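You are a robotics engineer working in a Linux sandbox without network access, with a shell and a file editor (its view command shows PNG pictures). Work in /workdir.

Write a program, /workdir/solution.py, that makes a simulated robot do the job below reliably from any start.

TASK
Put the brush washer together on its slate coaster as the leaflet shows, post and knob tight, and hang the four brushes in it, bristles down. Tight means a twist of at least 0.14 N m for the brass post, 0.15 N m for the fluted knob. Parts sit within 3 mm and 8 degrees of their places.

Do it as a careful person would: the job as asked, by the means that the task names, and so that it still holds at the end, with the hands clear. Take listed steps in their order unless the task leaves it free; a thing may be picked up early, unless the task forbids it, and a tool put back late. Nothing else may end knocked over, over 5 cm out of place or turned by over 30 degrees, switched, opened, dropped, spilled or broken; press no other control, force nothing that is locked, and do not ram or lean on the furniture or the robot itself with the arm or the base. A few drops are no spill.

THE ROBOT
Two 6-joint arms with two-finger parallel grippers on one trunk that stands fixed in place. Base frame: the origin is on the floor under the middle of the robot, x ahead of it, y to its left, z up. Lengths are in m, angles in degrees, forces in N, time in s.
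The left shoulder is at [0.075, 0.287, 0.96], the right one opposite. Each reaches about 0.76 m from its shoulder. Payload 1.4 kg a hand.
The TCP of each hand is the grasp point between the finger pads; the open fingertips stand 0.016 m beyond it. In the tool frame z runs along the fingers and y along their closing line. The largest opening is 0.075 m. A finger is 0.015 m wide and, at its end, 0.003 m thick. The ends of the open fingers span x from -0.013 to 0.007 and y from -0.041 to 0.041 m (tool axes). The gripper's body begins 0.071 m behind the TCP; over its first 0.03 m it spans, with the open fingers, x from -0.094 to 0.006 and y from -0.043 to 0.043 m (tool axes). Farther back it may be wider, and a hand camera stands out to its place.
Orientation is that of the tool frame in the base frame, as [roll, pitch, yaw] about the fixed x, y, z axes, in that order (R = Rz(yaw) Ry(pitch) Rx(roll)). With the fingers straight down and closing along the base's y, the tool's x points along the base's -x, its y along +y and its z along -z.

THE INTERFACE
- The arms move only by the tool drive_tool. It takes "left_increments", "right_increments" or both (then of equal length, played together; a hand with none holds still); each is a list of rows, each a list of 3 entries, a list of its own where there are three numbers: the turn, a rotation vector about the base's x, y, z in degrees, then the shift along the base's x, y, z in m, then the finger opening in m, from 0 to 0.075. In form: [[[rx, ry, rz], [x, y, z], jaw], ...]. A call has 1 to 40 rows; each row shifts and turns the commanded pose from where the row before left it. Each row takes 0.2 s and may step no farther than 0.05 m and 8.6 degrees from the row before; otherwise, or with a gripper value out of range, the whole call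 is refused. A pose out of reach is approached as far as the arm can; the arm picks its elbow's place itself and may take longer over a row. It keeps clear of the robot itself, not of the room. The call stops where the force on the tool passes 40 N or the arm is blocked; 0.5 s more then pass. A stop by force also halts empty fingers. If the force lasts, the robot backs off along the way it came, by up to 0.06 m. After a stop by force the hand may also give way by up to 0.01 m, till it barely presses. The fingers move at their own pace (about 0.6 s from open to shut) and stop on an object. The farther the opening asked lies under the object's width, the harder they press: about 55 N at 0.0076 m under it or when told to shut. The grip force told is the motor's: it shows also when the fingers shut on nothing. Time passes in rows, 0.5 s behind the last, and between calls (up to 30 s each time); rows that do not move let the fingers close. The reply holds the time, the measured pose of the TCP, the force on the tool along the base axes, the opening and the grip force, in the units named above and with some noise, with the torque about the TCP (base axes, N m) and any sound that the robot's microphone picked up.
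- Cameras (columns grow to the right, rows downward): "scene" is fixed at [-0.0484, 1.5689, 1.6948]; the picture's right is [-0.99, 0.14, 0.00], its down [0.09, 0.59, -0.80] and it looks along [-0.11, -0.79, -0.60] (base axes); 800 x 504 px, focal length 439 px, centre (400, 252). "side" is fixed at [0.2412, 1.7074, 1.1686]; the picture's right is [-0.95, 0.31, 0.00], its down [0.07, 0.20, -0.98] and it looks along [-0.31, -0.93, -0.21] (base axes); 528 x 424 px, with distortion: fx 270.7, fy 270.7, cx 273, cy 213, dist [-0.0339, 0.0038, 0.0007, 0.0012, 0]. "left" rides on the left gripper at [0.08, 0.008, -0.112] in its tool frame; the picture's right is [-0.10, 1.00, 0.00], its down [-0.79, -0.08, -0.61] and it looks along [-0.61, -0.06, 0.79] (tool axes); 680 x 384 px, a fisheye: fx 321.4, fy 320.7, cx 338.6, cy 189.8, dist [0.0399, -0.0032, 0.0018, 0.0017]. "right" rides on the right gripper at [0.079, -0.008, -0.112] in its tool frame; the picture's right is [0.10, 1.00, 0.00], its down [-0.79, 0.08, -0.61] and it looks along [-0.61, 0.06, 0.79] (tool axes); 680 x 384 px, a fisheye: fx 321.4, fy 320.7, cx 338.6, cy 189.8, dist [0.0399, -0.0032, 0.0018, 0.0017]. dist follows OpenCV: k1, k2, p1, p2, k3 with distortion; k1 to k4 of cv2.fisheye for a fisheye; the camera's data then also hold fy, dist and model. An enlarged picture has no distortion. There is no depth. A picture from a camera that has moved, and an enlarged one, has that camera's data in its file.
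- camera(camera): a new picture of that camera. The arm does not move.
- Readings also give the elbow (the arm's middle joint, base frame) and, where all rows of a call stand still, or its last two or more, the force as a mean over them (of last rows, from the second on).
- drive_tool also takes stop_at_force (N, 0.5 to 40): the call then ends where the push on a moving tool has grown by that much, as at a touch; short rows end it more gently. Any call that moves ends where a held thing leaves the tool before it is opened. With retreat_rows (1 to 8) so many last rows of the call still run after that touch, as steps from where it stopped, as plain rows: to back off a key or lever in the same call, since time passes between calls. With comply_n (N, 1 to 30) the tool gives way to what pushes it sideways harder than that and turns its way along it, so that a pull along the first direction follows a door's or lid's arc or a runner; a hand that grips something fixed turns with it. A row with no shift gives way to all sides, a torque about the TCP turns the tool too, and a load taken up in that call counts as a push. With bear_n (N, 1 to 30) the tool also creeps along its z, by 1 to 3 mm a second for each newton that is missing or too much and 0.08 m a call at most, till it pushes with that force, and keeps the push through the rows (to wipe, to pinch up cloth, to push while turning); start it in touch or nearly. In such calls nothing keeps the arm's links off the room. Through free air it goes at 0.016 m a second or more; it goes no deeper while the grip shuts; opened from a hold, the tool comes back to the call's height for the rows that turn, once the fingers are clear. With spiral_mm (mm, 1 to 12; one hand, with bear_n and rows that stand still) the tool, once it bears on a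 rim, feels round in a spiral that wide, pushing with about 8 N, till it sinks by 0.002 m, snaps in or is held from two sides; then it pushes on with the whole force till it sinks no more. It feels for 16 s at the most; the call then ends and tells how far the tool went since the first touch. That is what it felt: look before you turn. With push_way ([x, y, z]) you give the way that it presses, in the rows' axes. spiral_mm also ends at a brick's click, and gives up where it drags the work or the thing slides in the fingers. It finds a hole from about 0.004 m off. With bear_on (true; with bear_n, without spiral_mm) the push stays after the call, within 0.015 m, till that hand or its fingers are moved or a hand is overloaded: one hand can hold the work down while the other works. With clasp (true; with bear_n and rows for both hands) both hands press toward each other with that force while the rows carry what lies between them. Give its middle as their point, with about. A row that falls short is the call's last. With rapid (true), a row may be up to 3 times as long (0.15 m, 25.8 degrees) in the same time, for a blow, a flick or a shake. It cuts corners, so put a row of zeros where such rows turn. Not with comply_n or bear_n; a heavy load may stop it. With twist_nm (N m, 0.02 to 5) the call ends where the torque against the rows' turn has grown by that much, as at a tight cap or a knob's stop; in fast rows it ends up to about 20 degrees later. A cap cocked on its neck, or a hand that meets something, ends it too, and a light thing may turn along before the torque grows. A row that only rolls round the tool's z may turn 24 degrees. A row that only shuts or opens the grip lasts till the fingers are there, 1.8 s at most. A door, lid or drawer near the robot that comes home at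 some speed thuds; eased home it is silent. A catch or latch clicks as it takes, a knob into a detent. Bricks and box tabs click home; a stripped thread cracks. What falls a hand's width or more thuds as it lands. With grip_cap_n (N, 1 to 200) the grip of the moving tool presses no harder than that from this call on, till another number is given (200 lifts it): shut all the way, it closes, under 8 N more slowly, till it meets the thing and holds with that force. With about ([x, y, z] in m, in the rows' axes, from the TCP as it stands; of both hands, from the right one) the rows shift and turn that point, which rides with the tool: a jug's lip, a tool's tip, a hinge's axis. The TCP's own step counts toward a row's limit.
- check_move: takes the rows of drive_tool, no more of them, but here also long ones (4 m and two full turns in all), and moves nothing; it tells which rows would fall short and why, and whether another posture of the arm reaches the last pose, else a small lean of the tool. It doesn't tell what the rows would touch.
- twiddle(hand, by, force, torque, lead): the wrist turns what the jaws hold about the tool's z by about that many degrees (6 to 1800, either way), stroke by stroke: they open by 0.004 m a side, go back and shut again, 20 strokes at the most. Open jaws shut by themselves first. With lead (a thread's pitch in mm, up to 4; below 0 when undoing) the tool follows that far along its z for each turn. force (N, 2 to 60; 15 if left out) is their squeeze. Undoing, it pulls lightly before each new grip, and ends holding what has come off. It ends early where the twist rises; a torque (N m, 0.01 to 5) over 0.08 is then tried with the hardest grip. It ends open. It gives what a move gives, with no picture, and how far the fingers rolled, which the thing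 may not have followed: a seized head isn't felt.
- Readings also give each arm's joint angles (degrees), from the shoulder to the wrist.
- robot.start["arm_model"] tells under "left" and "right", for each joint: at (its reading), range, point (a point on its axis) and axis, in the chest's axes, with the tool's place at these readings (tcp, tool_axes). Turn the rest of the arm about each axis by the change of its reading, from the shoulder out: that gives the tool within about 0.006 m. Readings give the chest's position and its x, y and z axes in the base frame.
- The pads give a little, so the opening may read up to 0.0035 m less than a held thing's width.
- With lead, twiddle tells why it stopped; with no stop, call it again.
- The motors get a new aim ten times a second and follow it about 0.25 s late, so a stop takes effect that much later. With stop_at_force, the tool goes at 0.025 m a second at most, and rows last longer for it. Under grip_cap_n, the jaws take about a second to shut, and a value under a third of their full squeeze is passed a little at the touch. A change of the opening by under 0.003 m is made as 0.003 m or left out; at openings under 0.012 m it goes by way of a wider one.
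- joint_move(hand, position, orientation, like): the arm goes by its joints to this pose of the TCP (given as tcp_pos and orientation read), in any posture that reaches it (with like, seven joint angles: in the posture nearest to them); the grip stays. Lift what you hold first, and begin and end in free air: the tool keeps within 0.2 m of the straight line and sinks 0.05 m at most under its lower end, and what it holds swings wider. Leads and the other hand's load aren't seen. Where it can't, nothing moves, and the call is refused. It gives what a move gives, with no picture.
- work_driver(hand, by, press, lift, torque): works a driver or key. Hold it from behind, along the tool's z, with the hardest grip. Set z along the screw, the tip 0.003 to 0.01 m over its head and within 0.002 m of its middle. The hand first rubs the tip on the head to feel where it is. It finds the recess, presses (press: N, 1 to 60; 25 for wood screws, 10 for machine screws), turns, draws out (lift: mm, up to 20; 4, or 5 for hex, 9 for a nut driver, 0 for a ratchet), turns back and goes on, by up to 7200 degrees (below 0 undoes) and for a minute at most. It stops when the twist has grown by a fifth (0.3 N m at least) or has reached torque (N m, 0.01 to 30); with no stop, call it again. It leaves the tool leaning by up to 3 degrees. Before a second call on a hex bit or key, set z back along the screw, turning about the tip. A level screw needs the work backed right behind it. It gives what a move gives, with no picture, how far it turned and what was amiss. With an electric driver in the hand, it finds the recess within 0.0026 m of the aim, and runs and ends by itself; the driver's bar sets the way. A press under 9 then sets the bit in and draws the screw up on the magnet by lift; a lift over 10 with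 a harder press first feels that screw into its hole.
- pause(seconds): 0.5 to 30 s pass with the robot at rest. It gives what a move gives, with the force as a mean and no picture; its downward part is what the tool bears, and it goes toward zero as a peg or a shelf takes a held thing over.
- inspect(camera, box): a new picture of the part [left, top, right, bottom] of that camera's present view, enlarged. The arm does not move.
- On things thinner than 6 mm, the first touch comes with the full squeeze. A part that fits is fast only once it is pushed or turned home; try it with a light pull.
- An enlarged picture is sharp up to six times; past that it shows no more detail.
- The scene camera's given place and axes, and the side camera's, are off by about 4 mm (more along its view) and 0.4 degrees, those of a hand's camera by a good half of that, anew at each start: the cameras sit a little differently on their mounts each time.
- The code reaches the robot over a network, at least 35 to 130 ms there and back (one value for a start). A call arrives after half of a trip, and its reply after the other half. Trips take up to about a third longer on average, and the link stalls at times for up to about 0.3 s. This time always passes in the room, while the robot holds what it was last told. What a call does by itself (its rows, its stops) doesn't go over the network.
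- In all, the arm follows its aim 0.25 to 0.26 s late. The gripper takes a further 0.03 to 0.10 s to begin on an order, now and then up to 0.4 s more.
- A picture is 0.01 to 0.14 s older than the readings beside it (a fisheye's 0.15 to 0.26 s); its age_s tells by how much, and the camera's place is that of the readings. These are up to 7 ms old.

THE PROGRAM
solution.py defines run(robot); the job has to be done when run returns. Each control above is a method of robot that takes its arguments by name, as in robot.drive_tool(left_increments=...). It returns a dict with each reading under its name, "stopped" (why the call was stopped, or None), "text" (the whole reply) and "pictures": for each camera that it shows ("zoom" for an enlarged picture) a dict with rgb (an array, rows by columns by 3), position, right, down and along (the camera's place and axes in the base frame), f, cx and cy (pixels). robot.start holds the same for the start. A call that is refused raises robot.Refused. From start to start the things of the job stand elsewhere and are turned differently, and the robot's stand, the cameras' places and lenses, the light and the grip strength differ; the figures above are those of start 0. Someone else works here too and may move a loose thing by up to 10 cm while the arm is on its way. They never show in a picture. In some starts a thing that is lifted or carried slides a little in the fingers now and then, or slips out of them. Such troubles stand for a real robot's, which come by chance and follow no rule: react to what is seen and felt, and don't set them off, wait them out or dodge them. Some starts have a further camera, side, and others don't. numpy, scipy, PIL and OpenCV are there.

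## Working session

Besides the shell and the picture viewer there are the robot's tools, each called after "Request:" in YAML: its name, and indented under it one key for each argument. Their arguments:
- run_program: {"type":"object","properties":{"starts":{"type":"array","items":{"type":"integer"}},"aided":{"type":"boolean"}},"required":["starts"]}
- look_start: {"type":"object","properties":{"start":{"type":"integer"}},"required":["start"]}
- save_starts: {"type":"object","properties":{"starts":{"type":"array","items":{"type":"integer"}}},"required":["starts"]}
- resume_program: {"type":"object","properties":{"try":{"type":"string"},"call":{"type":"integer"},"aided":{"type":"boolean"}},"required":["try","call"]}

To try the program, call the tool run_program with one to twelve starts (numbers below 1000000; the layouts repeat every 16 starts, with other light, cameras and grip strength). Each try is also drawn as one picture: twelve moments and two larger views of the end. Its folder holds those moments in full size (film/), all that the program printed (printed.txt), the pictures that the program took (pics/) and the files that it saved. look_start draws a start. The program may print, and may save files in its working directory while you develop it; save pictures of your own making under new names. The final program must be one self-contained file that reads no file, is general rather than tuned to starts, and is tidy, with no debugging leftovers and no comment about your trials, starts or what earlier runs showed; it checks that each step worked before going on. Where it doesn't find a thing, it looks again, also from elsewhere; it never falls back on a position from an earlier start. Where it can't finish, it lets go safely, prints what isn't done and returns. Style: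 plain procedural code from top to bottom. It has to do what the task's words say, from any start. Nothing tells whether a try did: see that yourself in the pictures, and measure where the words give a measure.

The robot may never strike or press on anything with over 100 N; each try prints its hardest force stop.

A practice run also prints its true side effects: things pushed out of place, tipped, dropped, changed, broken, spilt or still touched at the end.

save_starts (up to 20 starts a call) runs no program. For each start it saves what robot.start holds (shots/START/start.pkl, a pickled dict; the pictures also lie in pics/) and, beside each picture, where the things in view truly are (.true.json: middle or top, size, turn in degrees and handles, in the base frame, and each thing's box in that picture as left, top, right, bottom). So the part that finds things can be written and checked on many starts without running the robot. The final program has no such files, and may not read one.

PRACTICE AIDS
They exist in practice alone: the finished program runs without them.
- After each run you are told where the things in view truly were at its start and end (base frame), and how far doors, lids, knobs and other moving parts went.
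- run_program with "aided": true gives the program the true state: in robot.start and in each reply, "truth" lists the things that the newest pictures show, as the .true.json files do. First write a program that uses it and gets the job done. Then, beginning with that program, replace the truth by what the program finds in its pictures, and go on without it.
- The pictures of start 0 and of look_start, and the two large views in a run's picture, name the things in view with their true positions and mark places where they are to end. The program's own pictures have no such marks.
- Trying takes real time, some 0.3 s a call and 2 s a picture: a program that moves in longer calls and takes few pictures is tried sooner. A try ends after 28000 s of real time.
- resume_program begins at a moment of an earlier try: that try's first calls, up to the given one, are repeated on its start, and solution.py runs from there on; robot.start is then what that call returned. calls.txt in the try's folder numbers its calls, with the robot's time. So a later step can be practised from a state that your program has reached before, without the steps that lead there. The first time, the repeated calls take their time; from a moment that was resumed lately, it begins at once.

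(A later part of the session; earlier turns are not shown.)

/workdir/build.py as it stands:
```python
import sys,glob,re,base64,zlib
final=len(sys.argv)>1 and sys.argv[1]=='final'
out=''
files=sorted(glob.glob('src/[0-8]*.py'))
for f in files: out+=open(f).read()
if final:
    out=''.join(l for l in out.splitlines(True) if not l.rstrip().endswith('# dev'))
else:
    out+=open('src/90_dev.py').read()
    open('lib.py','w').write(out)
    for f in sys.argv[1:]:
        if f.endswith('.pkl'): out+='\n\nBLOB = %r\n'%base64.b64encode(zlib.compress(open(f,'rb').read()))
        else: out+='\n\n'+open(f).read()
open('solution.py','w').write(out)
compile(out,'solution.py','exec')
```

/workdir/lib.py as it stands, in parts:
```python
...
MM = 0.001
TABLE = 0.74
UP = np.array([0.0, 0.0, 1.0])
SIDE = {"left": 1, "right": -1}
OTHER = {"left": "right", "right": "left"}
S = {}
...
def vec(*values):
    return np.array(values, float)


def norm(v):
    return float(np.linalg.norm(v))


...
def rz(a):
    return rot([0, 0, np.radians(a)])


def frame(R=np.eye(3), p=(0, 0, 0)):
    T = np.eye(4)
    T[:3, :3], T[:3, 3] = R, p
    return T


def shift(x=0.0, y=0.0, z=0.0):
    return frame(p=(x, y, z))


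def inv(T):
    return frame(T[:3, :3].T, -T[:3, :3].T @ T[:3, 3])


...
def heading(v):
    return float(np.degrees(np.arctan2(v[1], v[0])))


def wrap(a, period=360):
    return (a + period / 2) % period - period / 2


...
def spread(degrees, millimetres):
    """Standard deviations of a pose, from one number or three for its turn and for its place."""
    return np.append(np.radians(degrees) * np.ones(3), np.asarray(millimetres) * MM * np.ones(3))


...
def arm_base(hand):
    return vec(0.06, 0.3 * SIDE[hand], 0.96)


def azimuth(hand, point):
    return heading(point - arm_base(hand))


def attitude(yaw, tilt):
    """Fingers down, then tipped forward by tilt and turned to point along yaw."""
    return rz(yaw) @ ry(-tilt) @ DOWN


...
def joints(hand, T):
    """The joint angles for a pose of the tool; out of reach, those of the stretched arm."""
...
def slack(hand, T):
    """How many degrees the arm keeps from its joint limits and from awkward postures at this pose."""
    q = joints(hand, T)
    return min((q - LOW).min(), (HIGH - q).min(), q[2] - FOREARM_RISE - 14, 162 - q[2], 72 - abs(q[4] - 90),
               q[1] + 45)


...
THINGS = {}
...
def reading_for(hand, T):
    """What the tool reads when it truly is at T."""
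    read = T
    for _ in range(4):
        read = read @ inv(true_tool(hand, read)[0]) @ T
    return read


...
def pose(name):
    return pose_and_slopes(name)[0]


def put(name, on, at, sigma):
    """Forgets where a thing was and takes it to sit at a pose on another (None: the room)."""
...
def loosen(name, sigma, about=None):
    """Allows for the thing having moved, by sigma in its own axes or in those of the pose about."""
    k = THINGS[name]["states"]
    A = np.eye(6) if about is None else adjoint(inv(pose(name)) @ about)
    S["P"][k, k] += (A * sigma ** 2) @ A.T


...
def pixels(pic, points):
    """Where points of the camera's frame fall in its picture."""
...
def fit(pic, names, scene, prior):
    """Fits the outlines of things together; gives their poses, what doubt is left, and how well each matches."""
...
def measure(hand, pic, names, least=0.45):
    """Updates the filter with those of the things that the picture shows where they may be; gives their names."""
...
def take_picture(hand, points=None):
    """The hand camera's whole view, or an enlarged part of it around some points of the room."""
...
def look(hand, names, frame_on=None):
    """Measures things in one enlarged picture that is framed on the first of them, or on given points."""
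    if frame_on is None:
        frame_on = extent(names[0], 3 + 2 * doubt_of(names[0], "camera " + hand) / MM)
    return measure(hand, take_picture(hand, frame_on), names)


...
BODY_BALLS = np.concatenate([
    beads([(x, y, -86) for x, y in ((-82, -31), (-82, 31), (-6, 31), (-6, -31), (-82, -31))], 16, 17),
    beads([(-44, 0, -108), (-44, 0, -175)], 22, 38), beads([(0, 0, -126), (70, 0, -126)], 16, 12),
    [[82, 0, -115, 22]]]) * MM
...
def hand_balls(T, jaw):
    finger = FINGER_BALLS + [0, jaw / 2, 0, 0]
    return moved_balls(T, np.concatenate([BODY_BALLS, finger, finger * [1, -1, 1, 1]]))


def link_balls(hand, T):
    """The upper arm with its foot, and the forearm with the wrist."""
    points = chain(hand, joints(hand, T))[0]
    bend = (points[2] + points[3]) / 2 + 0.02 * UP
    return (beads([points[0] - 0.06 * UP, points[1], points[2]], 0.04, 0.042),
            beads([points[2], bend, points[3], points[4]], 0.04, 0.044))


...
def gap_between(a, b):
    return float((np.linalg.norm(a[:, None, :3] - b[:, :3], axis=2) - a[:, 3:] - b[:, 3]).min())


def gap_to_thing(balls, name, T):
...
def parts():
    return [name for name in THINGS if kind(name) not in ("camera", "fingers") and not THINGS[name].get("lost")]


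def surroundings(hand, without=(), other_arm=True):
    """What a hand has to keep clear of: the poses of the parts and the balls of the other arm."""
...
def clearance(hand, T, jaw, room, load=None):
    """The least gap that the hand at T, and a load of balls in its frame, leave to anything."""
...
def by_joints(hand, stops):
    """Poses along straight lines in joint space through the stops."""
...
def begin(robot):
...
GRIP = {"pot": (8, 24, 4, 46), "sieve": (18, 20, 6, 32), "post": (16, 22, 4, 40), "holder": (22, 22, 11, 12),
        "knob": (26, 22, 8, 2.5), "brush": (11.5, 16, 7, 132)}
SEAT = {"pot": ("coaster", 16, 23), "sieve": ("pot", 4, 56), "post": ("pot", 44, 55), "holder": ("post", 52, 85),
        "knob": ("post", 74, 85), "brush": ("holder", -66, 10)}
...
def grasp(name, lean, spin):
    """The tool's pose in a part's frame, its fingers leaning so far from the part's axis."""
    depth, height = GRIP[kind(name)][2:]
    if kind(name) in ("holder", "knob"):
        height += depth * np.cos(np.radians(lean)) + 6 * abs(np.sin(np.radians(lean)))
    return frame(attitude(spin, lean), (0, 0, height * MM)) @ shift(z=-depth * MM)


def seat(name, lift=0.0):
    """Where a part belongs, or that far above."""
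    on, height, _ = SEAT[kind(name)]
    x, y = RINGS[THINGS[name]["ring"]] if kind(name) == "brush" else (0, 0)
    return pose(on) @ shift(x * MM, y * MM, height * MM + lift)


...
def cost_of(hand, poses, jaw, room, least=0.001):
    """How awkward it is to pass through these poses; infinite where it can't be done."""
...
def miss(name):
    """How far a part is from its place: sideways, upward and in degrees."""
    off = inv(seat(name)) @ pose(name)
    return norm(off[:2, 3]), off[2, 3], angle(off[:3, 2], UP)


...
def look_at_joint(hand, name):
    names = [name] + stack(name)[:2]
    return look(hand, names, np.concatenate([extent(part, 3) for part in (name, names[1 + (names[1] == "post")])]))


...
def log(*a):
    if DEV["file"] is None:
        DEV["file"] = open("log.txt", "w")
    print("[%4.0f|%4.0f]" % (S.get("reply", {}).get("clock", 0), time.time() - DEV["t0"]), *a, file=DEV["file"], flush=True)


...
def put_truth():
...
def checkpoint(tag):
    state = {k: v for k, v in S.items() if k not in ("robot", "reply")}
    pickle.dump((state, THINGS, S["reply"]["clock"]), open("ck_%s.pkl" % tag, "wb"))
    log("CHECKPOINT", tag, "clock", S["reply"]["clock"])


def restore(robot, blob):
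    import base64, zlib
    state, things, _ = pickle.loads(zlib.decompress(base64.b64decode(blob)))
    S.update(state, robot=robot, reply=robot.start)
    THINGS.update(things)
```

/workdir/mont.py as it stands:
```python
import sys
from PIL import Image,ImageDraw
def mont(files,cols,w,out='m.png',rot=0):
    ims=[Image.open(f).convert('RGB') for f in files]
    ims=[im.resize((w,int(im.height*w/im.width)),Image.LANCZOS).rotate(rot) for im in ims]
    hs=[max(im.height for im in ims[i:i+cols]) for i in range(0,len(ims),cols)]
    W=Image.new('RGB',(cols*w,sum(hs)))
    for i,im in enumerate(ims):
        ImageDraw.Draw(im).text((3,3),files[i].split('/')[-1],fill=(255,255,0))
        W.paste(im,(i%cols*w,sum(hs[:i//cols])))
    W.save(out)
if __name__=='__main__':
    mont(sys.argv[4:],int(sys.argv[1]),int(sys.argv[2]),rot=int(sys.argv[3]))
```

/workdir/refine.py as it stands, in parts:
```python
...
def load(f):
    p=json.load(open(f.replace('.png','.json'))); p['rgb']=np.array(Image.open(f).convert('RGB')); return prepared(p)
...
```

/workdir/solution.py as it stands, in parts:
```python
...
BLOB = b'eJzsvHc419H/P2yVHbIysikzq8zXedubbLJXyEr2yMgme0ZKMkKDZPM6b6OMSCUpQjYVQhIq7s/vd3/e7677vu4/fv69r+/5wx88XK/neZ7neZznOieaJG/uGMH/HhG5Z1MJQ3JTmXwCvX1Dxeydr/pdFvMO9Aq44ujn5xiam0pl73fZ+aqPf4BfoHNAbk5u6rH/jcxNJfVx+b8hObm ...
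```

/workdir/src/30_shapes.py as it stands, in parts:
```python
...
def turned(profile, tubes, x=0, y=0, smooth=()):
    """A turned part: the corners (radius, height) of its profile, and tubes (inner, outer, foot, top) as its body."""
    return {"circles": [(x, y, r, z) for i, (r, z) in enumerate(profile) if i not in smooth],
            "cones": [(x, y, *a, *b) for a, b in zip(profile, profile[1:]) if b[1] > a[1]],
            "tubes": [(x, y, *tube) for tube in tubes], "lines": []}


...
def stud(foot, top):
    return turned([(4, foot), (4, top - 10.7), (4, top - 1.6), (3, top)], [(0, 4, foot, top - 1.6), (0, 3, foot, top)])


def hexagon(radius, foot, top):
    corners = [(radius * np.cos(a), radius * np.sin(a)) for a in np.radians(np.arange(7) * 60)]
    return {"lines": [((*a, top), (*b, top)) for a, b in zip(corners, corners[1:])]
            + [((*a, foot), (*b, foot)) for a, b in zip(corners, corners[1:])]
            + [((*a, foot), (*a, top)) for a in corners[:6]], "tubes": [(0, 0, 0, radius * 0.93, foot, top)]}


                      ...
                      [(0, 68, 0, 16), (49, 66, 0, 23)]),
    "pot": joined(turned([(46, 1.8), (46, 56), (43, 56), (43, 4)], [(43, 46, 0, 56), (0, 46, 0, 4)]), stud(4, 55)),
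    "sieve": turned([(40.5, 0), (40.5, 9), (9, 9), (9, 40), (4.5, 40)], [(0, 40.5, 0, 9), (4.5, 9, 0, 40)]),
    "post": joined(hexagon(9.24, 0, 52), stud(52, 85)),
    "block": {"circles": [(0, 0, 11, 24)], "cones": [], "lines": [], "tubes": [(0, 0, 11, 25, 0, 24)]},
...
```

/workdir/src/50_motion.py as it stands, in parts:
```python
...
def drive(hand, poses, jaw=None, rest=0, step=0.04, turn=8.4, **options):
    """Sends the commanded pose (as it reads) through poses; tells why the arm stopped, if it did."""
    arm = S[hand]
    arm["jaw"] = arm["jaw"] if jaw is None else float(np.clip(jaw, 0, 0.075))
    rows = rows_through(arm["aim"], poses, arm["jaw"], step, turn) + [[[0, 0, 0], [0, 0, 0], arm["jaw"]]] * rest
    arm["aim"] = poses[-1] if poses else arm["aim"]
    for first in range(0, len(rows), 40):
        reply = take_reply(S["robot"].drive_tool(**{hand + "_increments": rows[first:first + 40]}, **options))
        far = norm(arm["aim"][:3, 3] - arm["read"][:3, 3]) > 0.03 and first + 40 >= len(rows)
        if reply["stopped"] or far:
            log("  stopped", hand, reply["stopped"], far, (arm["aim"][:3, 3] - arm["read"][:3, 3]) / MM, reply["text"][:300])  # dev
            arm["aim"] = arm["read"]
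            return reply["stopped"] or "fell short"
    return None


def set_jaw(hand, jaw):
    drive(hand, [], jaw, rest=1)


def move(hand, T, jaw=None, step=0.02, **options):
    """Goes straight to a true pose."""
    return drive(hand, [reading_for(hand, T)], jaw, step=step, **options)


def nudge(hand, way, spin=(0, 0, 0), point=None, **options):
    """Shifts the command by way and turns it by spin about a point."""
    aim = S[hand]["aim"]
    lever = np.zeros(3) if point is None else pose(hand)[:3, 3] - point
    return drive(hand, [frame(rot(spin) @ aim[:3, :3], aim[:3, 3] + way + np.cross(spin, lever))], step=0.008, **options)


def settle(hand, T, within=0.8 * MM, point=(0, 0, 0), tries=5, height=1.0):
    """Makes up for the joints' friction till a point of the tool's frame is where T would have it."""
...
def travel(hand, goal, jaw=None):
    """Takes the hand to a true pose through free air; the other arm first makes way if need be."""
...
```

```bash
cd /workdir && python3 - <<'E'
p='/workdir/src/30_shapes.py'; s=open(p).read()
s=s.replace('''    return turned([(4, foot), (4, top - 10.7), (4, top - 1.6), (3, top)], [(0, 4, foot, top - 1.6), (0, 3, foot, top)])''','''    return turned([(3.88, foot), (3.85, top - 11), (3.75, top - 1.65), (3, top)],
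                  [(0, 3.9, foot, top - 1.6), (0, 3, foot, top)])''').replace("hexagon(9.24, 0, 52)","hexagon(8.97, 0, 52)").replace("(46, 56), (43, 56), (43, 4)]","(46, 56), (42.9, 56), (42.9, 4)]")
open(p,'w').write(s)
p='/workdir/src/50_motion.py'; s=open(p).read()
s=s.replace('''        far = norm(arm["aim"][:3, 3] - arm["read"][:3, 3]) > 0.03 and first + 40 >= len(rows)
        if reply["stopped"] or far:
            log("  stopped", hand, reply["stopped"], far, (arm["aim"][:3, 3] - arm["read"][:3, 3]) / MM, reply["text"][:300])  # dev
            arm["aim"] = arm["read"]
            return reply["stopped"] or "fell short"
''','''        if not reply["text"].startswith("clock"): log("  text", reply["text"].split("clock:")[0])  # dev
        if reply["stopped"]:
            log("  stopped", hand, reply["stopped"], (arm["aim"][:3, 3] - arm["read"][:3, 3]) / MM)  # dev
            arm["aim"] = arm["read"]
            return reply["stopped"]
''')
open(p,'w').write(s)
E
cat > src/70_screwing.py <<'E'


# ---------------------------------------------------------------- screwing

PITCH, THREAD = 1.25 * MM, 5 * MM


def wrench(name, lean, yaw):
    """The tool's pose for turning a part that stands on its thread."""
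    lower = 3 * MM * (name == "knob")
    return frame(p=pose(name)[:3, 3] - lower * UP) @ grasp(name, lean, yaw)


def turning_jaw(name):
    return (GRIP[name][0] + 15) * MM


def yaws_for(hand, name, lean, room):
    middle = azimuth(hand, pose(name)[:3, 3])
    return [yaw for yaw in middle + np.arange(-100, 101, 10) if slack(hand, wrench(name, lean, yaw)) > 6
            and clearance(hand, wrench(name, lean, yaw), turning_jaw(name), room) > 0.004]


def widest(yaws, span):
    """The ends of the widest unbroken run of headings, cut down to span at the most."""
    runs = np.split(np.array(yaws), np.flatnonzero(np.diff(yaws) > 11) + 1)
    run = max(runs, key=len)
    if len(run) == 0:
        return 0.0, 0.0
    spare = max(0, run[-1] - run[0] - span) / 2
    return run[0] + spare, run[-1] - spare


def plan_strokes(name):
    options = []
    for hand in SIDE:
        room = surroundings(hand, [name], other_arm=False)
        for lean in range(15, 55, 5):
            low, high = widest(yaws_for(hand, name, lean, room), 180)
            options.append((high - low - 2 * abs(lean - 20) + 10 * (hand == S["last"]), hand, lean, low, high))
    log("strokes", max(options))  # dev
    return max(options)[1:]


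def on_axis(name, lift, sigma):
    """Takes a part to stand centred and upright on what bears it, about so far above its seat."""
    on, height, _ = SEAT[name]
    at = inv(pose(on)) @ pose(name)
    put(name, on, frame(rz(heading(at[:3, 0])), (0, 0, height * MM + lift)), sigma)


def yaw_of(hand):
    return heading(pose(hand)[:3, 1]) - 90


def sweep(hand, name, lean, start, end, step, sink=0.0, **options):
    """Swings the hand round the part's axis."""
    count = int(abs(end - start) / step) + 1
    poses = [shift(z=-sink) @ wrench(name, lean, yaw) for yaw in np.linspace(start, end, count + 1)[1:]]
    return drive(hand, [reading_for(hand, T) for T in poses], turn=step + 0.3, step=0.05, **options)


def twist(hand):
    return S["reply"][hand + "_wrist_torque"][2]


def stroke(hand, name, lean, low, high, step=8.0, **options):
    """Grips the part near the heading high and turns it toward low; gives the turn and the twist at its end."""
    start = high - ((high - heading(pose(name)[:3, 0]) + 8) % 60 - 8 if name == "post" and high - low > 85 else 0)
    now = start + wrap(yaw_of(hand) - start + 90) - 90
    sweep(hand, name, lean, now, start, 20, rapid=True, rest=1)
    look_at_joint(hand, name)
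    settle(hand, wrench(name, lean, start), 1.3 * MM, height=2, tries=3)
    set_jaw(hand, 0)
    log("   width", S[hand]["width"], "at", wrap(start - heading(pose(name)[:3, 0]), 60))  # dev
    stopped = sweep(hand, name, lean, start, low, step, 0.004, **options)
    turn = (start - yaw_of(hand) + 30) % 360 - 30
    log("   stroke %.0f" % turn, "twist", twist(hand), "h %.1f" % (miss(name)[1] / MM), stopped)  # dev
    return turn, stopped


def end_stroke(hand, name, turn):
    set_jaw(hand, turning_jaw(name))
    THINGS[name]["at"] = THINGS[name]["at"] @ frame(rz(-turn), (0, 0, -min(max(miss(name)[1], 0), turn / 360 * PITCH)))
    loosen(name, spread([0, 0, 4 * (name == "post")], [0, 0, 0.25]))
    loosen("pot", spread([0.05, 0.05, 0], [0.5, 0.5, 0.02]))
    loosen("coaster", spread(0, [0.3, 0.3, 0]))
    if name == "knob":
        loosen("holder", spread([0, 0, 4], 0))


def approach_axis(hand, name, lean, yaw):
    travel(hand, shift(z=0.025) @ wrench(name, lean, yaw) @ shift(z=-0.03), turning_jaw(name))
    look_at_joint(hand, name)
    move(hand, wrench(name, lean, yaw) @ shift(z=-0.012))


def leave_axis(hand):
    move(hand, shift(z=0.025) @ pose(hand) @ shift(z=-0.03))


def run_down(name):
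    hand, lean, low, high = plan_strokes(name)
    if hand != S["last"]:
        leave_axis(S["last"])
        approach_axis(hand, name, lean, high)
    turned_by = 0
    while turned_by < 4 * 360 and miss(name)[1] > 0.1 * MM:
        turn, _ = stroke(hand, name, lean, low, high)
        end_stroke(hand, name, turn)
        turned_by += turn
    leave_axis(hand)


def rim_grip(around, sense, tilt):
    """The tool's pose with the pot's wall between the fingertips."""
    return frame(attitude(around + 90 * sense, tilt), pose("pot")[:3, 3] + rz(around) @ vec(44.5, 0, 49) * MM) @ shift(z=-0.008)


def arm_balls(hand, T, jaw):
    return np.concatenate([hand_balls(T, jaw)[:len(BODY_BALLS)], hand_balls(T, jaw)[len(BODY_BALLS)::3], link_balls(hand, T)[1]])


def plan_tightening(name):
    options = []
    for hand in SIDE:
        helper = OTHER[hand]
        room = surroundings(hand, [name], other_arm=False)
        turns = {lean: [(yaw, arm_balls(hand, wrench(name, lean, yaw), turning_jaw(name)))
                        for yaw in yaws_for(hand, name, lean, room)] for lean in (25, 35, 45)}
        room = surroundings(helper, other_arm=False)
        for grip in itertools.product(range(0, 360, 20), (1, -1), (40, 50, 60)):
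            T = rim_grip(*grip)
            cost = cost_of(helper, [T, shift(z=0.012) @ T, shift(z=0.03) @ T], 0.018, room, 0.002)
            if cost < np.inf:
                balls = np.concatenate([arm_balls(helper, T, 0.018), arm_balls(helper, shift(z=0.02) @ T, 0.018)[:len(BODY_BALLS)]])
                for lean, turn in turns.items():
                    gaps = [gap_between(balls, other) for _, other in turn]
                    for gap in (0.008, 0.016, 0.028):
                        low, high = widest([yaw for (yaw, _), g in zip(turn, gaps) if g > gap], 90)
                        if high - low >= 30:
                            options.append((cost + (90 - high + low) / 20 + (0.028 - gap) / 0.006 + lean / 30,
                                            hand, lean, low, high, grip, gap))
    log("tighten", min(options))  # dev
    return min(options)[1:6]


def steady_pot(hand, grip):
    travel(hand, shift(z=0.03) @ rim_grip(*grip) @ shift(z=-0.03), 0.018)
    look(hand, ["pot", "coaster"])
    move(hand, shift(z=0.02) @ rim_grip(*grip))
    look(hand, ["pot", "coaster"])
    settle(hand, shift(z=0.015) @ rim_grip(*grip), 1.5 * MM)
    move(hand, rim_grip(*grip))
    look(hand, ["pot", "coaster"])
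    settle(hand, rim_grip(*grip), 1.2 * MM, height=2)
    set_jaw(hand, 0)
    log("rim", S[hand]["width"])  # dev
    S[hand]["holds"] = "pot"


def free_pot(hand):
    set_jaw(hand, 0.018)
    S[hand]["holds"] = None
    move(hand, shift(z=0.03) @ pose(hand))
E
cat > dev/x3.py <<'E'
def yaws(word="brass"):
    t = {w: [x for x in S["reply"]["truth"] if w in x["name"]] for w in (word, "pot", "coaster")}
    y = [(v[0]["yaw"], v[0]["tilt"]) if v else None for v in t.values()]
    return y, wrap(y[0][0] - y[1][0]) if y[0] and y[1] else None
def state(hand, tag):
    r = S["reply"]
    dq = joints(hand, S[hand]["aim"]) - joints(hand, S[hand]["read"])
    log(tag, "yaw %.0f" % yaw_of(hand), "lag", np.round((S[hand]["aim"] - S[hand]["read"])[:3, 3] / MM), "dq6 %.1f" % dq[5], "F", np.round(r[hand + "_ft_force"]), "M", r[hand + "_wrist_torque"], yaws(), "other", r[OTHER[hand] + "_wrist_torque"], np.round(r[OTHER[hand] + "_ft_force"]), S[hand]["width"])
def run(robot):
    restore(robot, BLOB)
    hand = S["last"] = "left"; name = "post"
    set_jaw(hand, 0.031); S[hand]["holds"] = None
    on_axis("post", 0, spread([.1, .1, 3], [.1, .1, .5]))
    look_at_joint(hand, name)
    for off in (0, 15, 30):
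        sweep(hand, name, 20, yaw_of(hand), yaw_of(hand) - 15 * (off > 0), 8)
        settle(hand, wrench(name, 20, yaw_of(hand)), 1.3 * MM, height=2, tries=3)
        set_jaw(hand, 0); state(hand, "off %d" % off); set_jaw(hand, 0.031)
    leave_axis(hand)
    hand, lean, low, high, grip = plan_tightening(name)
    steady_pot(OTHER[hand], grip)
    approach_axis(hand, name, lean, high)
    checkpoint("held")
    turn, stopped = stroke(hand, name, lean, low, high, 2.5, twist_nm=0.15)
    state(hand, "stopped")
    for k in range(25):
        nudge(hand, np.zeros(3), np.radians(vec(0, 0, -3)), pose(name)[:3, 3], rest=2); state(hand, "   turn")
    for k in range(8):
        nudge(hand, np.zeros(3), np.radians(vec(0, 0, 3)), pose(name)[:3, 3], rest=2); state(hand, "   back")
E
python3 build.py dev/x3.py runs/010_start4/ck_t5.pkl
```

```text
(no output)
```

Request:
resume_program:
  try: "010_start4"
  call: 250
  aided: true

```text
start 4: the program crashed; ended at 283 s after 15 calls; force stops 0; side effects: none; picture: runs/012_start4/film.png
truly, at the start (base frame, m): slate coaster middle [0.385, 0.06, 0.751], turned -43.0 degrees; steel rinsing pot middle [0.331, 0.241, 0.768], turned 101.0 degrees; sieve plate middle [0.472, 0.268, 0.76], turned 76.0 degrees; brush holder middle [0.361, 0.384, 0.751], turned 165.0 degrees; wash brush middle [0.554, -0.111, 0.76], turned -92.0 degrees; wash brush middle [0.552, -0.154, 0.76], turned -92.0 degrees; wash brush middle [0.55, -0.198, 0.76], turned -92.0 degrees; wash brush middle [0.548, -0.242, 0.76], turned -92.0 degrees; brass post middle [0.522, 0.371, 0.788], turned -130.0 degrees; fluted knob middle [0.601, -0.001, 0.749], turned 171.0 degrees; post block middle [0.522, 0.371, 0.752], turned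 -130.0 degrees; brush rest middle [0.551, -0.176, 0.751], turned -2.0 degrees
truly, at the end (base frame, m): slate coaster middle [0.385, 0.059, 0.751], turned -43.0 degrees; steel rinsing pot middle [0.384, 0.059, 0.784], turned -138.0 degrees; sieve plate middle [0.384, 0.059, 0.78], turned 172.0 degrees; brush holder middle [0.361, 0.384, 0.751], turned 165.0 degrees; wash brush middle [0.554, -0.111, 0.76], turned -92.0 degrees; wash brush middle [0.552, -0.154, 0.76], turned -92.0 degrees; wash brush middle [0.55, -0.198, 0.76], turned -92.0 degrees; wash brush middle [0.548, -0.242, 0.76], turned -92.0 degrees; brass post middle [0.384, 0.059, 0.842], turned -15.0 degrees; fluted knob middle [0.601, -0.001, 0.749], turned 171.0 degrees; brush rest middle [0.551, -0.176, 0.751], turned -2.0 degrees; post block middle [0.515, 0.37, 0.752], turned -130.0 degrees; leaflet middle [0.717, 0.271, 0.873], turned -91.0 degrees
Traceback (most recent call last):
  File "solution.py", line 1363, in run
    hand, lean, low, high, grip = plan_tightening(name)
                                  ~~~~~~~~~~~~~~~^^^^^^
  File "solution.py", line 1247, in plan_tightening
    log("tighten", min(options))  # dev
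                   ~~~^^^^^^^^^
ValueError: min() iterable argument is empty
```

```bash
cd /workdir && cat > lg <<'E'
#!/bin/bash
# lg RUN [grep -v pattern] [width]
grep -Ev "${2:- fit0| fit[1-9]|truth:}" runs/$1/log.txt | sed -E 's/np\.(float|int)64//g; s/([0-9]\.[0-9]{3})[0-9]+/\1/g; s/  +/ /g' | cut -c1-${3:-220}
E
chmod +x lg; ./lg 012_start4
```

```text
[ 274| 8] off 0 yaw 15 lag [2. 2. 0.] dq6 -0.5 F [ 2. -2. 0.] M [0.1, 0.12, 0.03] ([(-15.0, 0), (-139.0, 0), (-43.0, 0)], 124.0) other [-0.02, -0.05, 0.0] [0. 0. 0.] 0.016
[ 277| 13] off 15 yaw 0 lag [1. 1. 2.] dq6 -0.4 F [-6. 4. 0.] M [-0.1, -0.02, 0.04] ([(-15.0, 0), (-138.0, 0), (-43.0, 0)], 123.0) other [-0.01, 0.02, 0.0] [-0. -1. 0.] 0.016
[ 281| 17] off 30 yaw -15 lag [2. 1. 1.] dq6 -0.3 F [-0. -1. 0.] M [-0.04, 0.02, 0.03] ([(-15.0, 0), (-138.0, 0), (-43.0, 0)], 123.0) other [-0.04, 0.0, 0.04] [-1. 0. -0.] 0.014
```

```bash
cd /workdir && cat > t.py <<'E'
from lib import *
import lib
st,TH,_=pickle.load(open('runs/010_start4/ck_t5.pkl','rb')); S.update(st); THINGS.update(TH); S['left']['holds']=None
on_axis('post',0,spread(.1,.1))
for helper in SIDE:
  room = surroundings(helper, other_arm=False)
  for tilt in (30,40,50,60):
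    out=[]
    for a in range(0,360,20):
      for sense in (1,-1):
        T=rim_grip(a,sense,tilt)
        if slack(helper,T)>3:
            b=hand_balls(T,.018)
            out.append((a,sense,round(clearance(helper,T,.018,room)*1e3,1),round(gap_to_thing(b,'pot',pose('pot'))*1e3,1)))
    print(helper,tilt,out[::3])
E
python3 t.py
```

```text
left 30 [(0, -1, 5.7, 5.7), (60, -1, 5.8, 5.8), (120, -1, 5.8, 5.8), (160, 1, 5.9, 5.9), (220, 1, 5.8, 5.8), (280, 1, 5.8, 5.8), (320, -1, 5.8, 5.8)]
left 40 [(0, -1, 4.7, 4.7), (60, -1, 4.7, 4.7), (120, -1, 4.8, 4.8), (160, 1, 4.8, 4.8), (220, 1, 4.8, 4.8), (280, 1, 4.7, 4.7), (320, -1, 4.6, 4.6)]
left 50 [(0, -1, 2.9, 2.9), (60, -1, 3.0, 3.0), (120, -1, 3.1, 3.1), (180, 1, 3.1, 3.1), (240, 1, 3.0, 3.0), (300, 1, 2.9, 2.9), (340, -1, 2.9, 2.9)]
left 60 [(0, -1, 0.7, 0.7), (60, -1, 0.7, 0.7), (120, -1, 0.8, 0.8), (200, 1, 0.8, 0.8), (260, 1, 0.8, 0.8), (340, -1, 0.7, 0.7)]
right 30 [(0, 1, 5.7, 5.7), (80, -1, 5.8, 5.8), (140, -1, 5.9, 5.9), (200, -1, 5.9, 5.9), (240, 1, 5.8, 5.8), (280, 1, 5.8, 5.8), (340, 1, 5.7, 5.7)]
right 40 [(0, 1, 4.6, 4.6), (80, -1, 4.8, 4.8), (140, -1, 4.8, 4.8), (200, -1, 4.8, 4.8), (240, 1, 4.8, 4.8), (300, 1, 4.7, 4.7)]
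right 50 [(0, 1, 2.9, 2.9), (80, -1, 3.0, 3.0), (140, -1, 3.1, 3.1), (200, -1, 3.0, 3.0), (260, 1, 3.0, 3.0), (320, 1, 2.9, 2.9)]
right 60 [(0, 1, 0.7, 0.7), (80, -1, 0.8, 0.8), (140, -1, 0.8, 0.8), (200, -1, 0.7, 0.7), (260, 1, 0.8, 0.8), (320, 1, 0.7, 0.7)]
```

```bash
cd /workdir && cat > t.py <<'E'
from lib import *
st,TH,_=pickle.load(open('runs/010_start4/ck_t5.pkl','rb')); S.update(st); THINGS.update(TH); S['left']['holds']=None
on_axis('post',0,spread(.1,.1))
put('knob','post',shift(z=.074),spread(0,0))
for name in ('post','knob'):
 for tilt in (50,60,65,70):
  T=rim_grip(0,1,tilt); b=hand_balls(T,.018)
  print(name,'tilt',tilt,'lowest %.0f'%(((b[:,2]-b[:,3]).min()-TABLE)*1e3),'to post %.0f'%(gap_to_thing(b,'post',pose('post'))*1e3))
  for lean in (20,35,50):
    print('  lean',lean,[int(gap_between(b,hand_balls(wrench(name,lean,y),turning_jaw(name)))*1e3) for y in range(150,390,20)])
E
python3 t.py
```

```text
post tilt 50 lowest 55 to post 22
  lean 20 [-27, -26, -26, -28, -25, -23, -19, -16, -16, -16, -16, -19]
  lean 35 [-32, -32, -26, -25, -17, -10, -10, -11, -7, -12, -10, -8]
  lean 50 [-43, -34, -26, -20, -8, -4, 0, 5, 8, 3, -2, -7]
post tilt 60 lowest 33 to post 23
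  lean 20 [-25, -25, -19, -15, -13, -9, -12, -13, -11, -10, -13, -15]
  lean 35 [-29, -29, -17, -6, 0, -2, -1, 5, -2, -2, 0, -6]
  lean 50 [-35, -27, -15, 0, 3, 8, 10, 9, 9, 14, 10, 8]
post tilt 65 lowest 20 to post 23
  lean 20 [-18, -15, -8, -5, -5, -3, -13, -6, -10, -4, -5, -6]
  lean 35 [-29, -21, -6, 1, 6, 6, 9, 9, 7, 8, 7, 1]
  lean 50 [-26, -21, -5, 2, 6, 10, 11, 9, 10, 16, 16, 13]
post tilt 70 lowest 8 to post 23
  lean 20 [-10, -5, 2, 4, 4, 1, -3, 0, -1, 3, 4, 3]
  lean 35 [-22, -11, 2, 3, 9, 12, 11, 10, 12, 15, 16, 10]
  lean 50 [-27, -13, 3, 2, 8, 11, 12, 9, 12, 17, 22, 15]
knob tilt 50 lowest 55 to post 22
  lean 20 [-9, -10, -12, -10, -7, -14, -8, -16, -5, -12, -12, -13]
  lean 35 [-12, -13, -10, -9, -12, -15, -10, -3, 3, -4, -12, -12]
  lean 50 [-27, -24, -13, -11, -12, -6, 0, 6, 10, 4, -2, -9]
knob tilt 60 lowest 33 to post 23
  lean 20 [-3, -15, -10, 1, -5, -9, -3, 4, -3, -10, -4, 2]
  lean 35 [-8, -10, -9, 0, -2, 2, 8, 12, 9, 1, -2, 1]
  lean 50 [-11, -8, -6, 0, 5, 8, 9, 13, 20, 12, 4, 0]
knob tilt 65 lowest 20 to post 23
  lean 20 [0, -6, 0, 10, 1, 0, 7, 13, 4, 0, 5, 11]
  lean 35 [-11, -10, 0, 8, 7, 11, 12, 18, 17, 9, 7, 11]
  lean 50 [-12, -15, 2, 10, 11, 11, 13, 19, 26, 18, 12, 10]
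knob tilt 70 lowest 8 to post 23
  lean 20 [6, 3, 10, 15, 11, 11, 17, 21, 13, 10, 15, 17]
  lean 35 [-5, 0, 10, 16, 15, 15, 17, 24, 25, 19, 17, 17]
  lean 50 [-11, -4, 8, 15, 15, 15, 18, 25, 32, 26, 21, 19]
```

```bash
cd /workdir && cat > dev/x4.py <<'E'
def dev_survey():
    for h in SIDE:
        for az, tilt in ((-25, 5), (15, 15)):
            az = az * SIDE[h]
            T = frame(attitude(az, tilt), arm_base(h) + rz(az)[:, 0] * 0.33 + vec(0, 0, 0.0))
            travel(h, T)
            pic = take_picture(h)
            measure(h, pic, ["fingers " + h])
            measure(h, pic, [n for n in parts() if n != "block"])
def run(robot):
    begin(robot); put_truth()
    dev_survey()
    out = []
    drive("right", [reading_for("right", T) for T in by_joints("right", [pose("right"), frame(attitude(80, 55), (0.36, -0.10, 1.0))])], 0.075, rest=1, step=0.05)
    for yaw, tilt, jaw in ((0, 0, 0.02), (-90, 0, 0.02), (-90, 0, 0.075), (-10, 70, 0.02), (70, 0, 0.02)):
        drive("left", [reading_for("left", T) for T in by_joints("left", [pose("left"), frame(attitude(yaw, tilt), (0.36 + 0.08 * (tilt > 0), 0.12, 0.9 + 0.06 * (tilt > 0)))])], jaw, rest=3, step=0.05)
        pic = take_picture("right", hand_balls(pose("left"), jaw)[:, :3])
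        measure("right", pic, ["fingers left"], 0.2)
        out.append(({k: v for k, v in pic.items() if k not in ("log", "field", "dev")}, inv(pose("camera right")) @ pose("left"), S["left"]["width"]))
    pickle.dump(out, open("hand.pkl", "wb"))
E
python3 build.py dev/x4.py
```

```text
(no output)
```

Request:
run_program:
  starts: [4]
  aided: true

```text
start 4: the program ran to its end; ended at 34 s after 19 calls; force stops 0; side effects: none; picture: runs/013_start4/film.png
truly, at the start (base frame, m): slate coaster middle [0.385, 0.06, 0.751], turned -43.0 degrees; steel rinsing pot middle [0.331, 0.241, 0.768], turned 101.0 degrees; sieve plate middle [0.472, 0.268, 0.76], turned 76.0 degrees; brush holder middle [0.361, 0.384, 0.751], turned 165.0 degrees; wash brush middle [0.554, -0.111, 0.76], turned -92.0 degrees; wash brush middle [0.552, -0.154, 0.76], turned -92.0 degrees; wash brush middle [0.55, -0.198, 0.76], turned -92.0 degrees; wash brush middle [0.548, -0.242, 0.76], turned -92.0 degrees; brass post middle [0.522, 0.371, 0.788], turned -130.0 degrees; fluted knob middle [0.601, -0.001, 0.749], turned 171.0 degrees; post block middle [0.522, 0.371, 0.752], turned -130.0 degrees; brush rest middle [0.551, -0.176, 0.751], turned -2.0 degrees
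truly, at the end (base frame, m): slate coaster middle [0.385, 0.06, 0.751], turned -43.0 degrees; steel rinsing pot middle [0.331, 0.241, 0.768], turned 101.0 degrees; sieve plate middle [0.472, 0.268, 0.76], turned 76.0 degrees; brush holder middle [0.361, 0.384, 0.751], turned 165.0 degrees; wash brush middle [0.554, -0.111, 0.76], turned -92.0 degrees; wash brush middle [0.552, -0.154, 0.76], turned -92.0 degrees; wash brush middle [0.55, -0.198, 0.76], turned -92.0 degrees; wash brush middle [0.548, -0.242, 0.76], turned -92.0 degrees; brass post middle [0.522, 0.371, 0.788], turned -130.0 degrees; fluted knob middle [0.601, -0.001, 0.749], turned 171.0 degrees; brush rest middle [0.551, -0.176, 0.751], turned -2.0 degrees; post block middle [0.522, 0.371, 0.752], turned -130.0 degrees; leaflet middle [0.717, 0.271, 0.873], turned -91.0 degrees
```

```bash
cd /workdir && cat > t.py <<'E'
from lib import *
out=pickle.load(open('runs/013_start4/hand.pkl','rb'))
for i,(pic,Z,w) in enumerate(out):
    img=((pic['rgb']/255.)**.55*255).astype(np.uint8).copy()
    b=hand_balls(Z,w); u=pixels(pic,b[:,:3]); r=b[:,3]/b[:,2]*pic['f']
    raw=img.copy()
    for p,q in zip(u,r): cv2.circle(img,tuple(p.astype(int)),max(1,int(q)),(0,255,0),1)
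    img=(img*.45+raw*.55).astype(np.uint8)
    Image.fromarray(img[::-1,::-1]).save(f'/tmp/h{i}.png')
E
python3 t.py; python3 mont.py 3 600 0 /tmp/h[0-4].png; ./lg 013_start4 truth | tail -5
```

```text
[ 20| 28] fit020 right x3.5 sur 1 fingers left 0.71/151 d5.1mm 0.7deg
[ 24| 34] fit021 right x3.3 sur 8 fingers left 0.35/143 d5.2mm 0.7deg
[ 25| 37] fit022 right x3.3 sur 17 fingers left 0.48/194 d7.1mm 0.9deg
[ 30| 43] fit023 right x4.3 sur 3 fingers left 0.68/167 d6.2mm 0.6deg
[ 34| 48] fit024 right x3.7 sur 19 fingers left 0.89/155 d6.0mm 1.0deg
```

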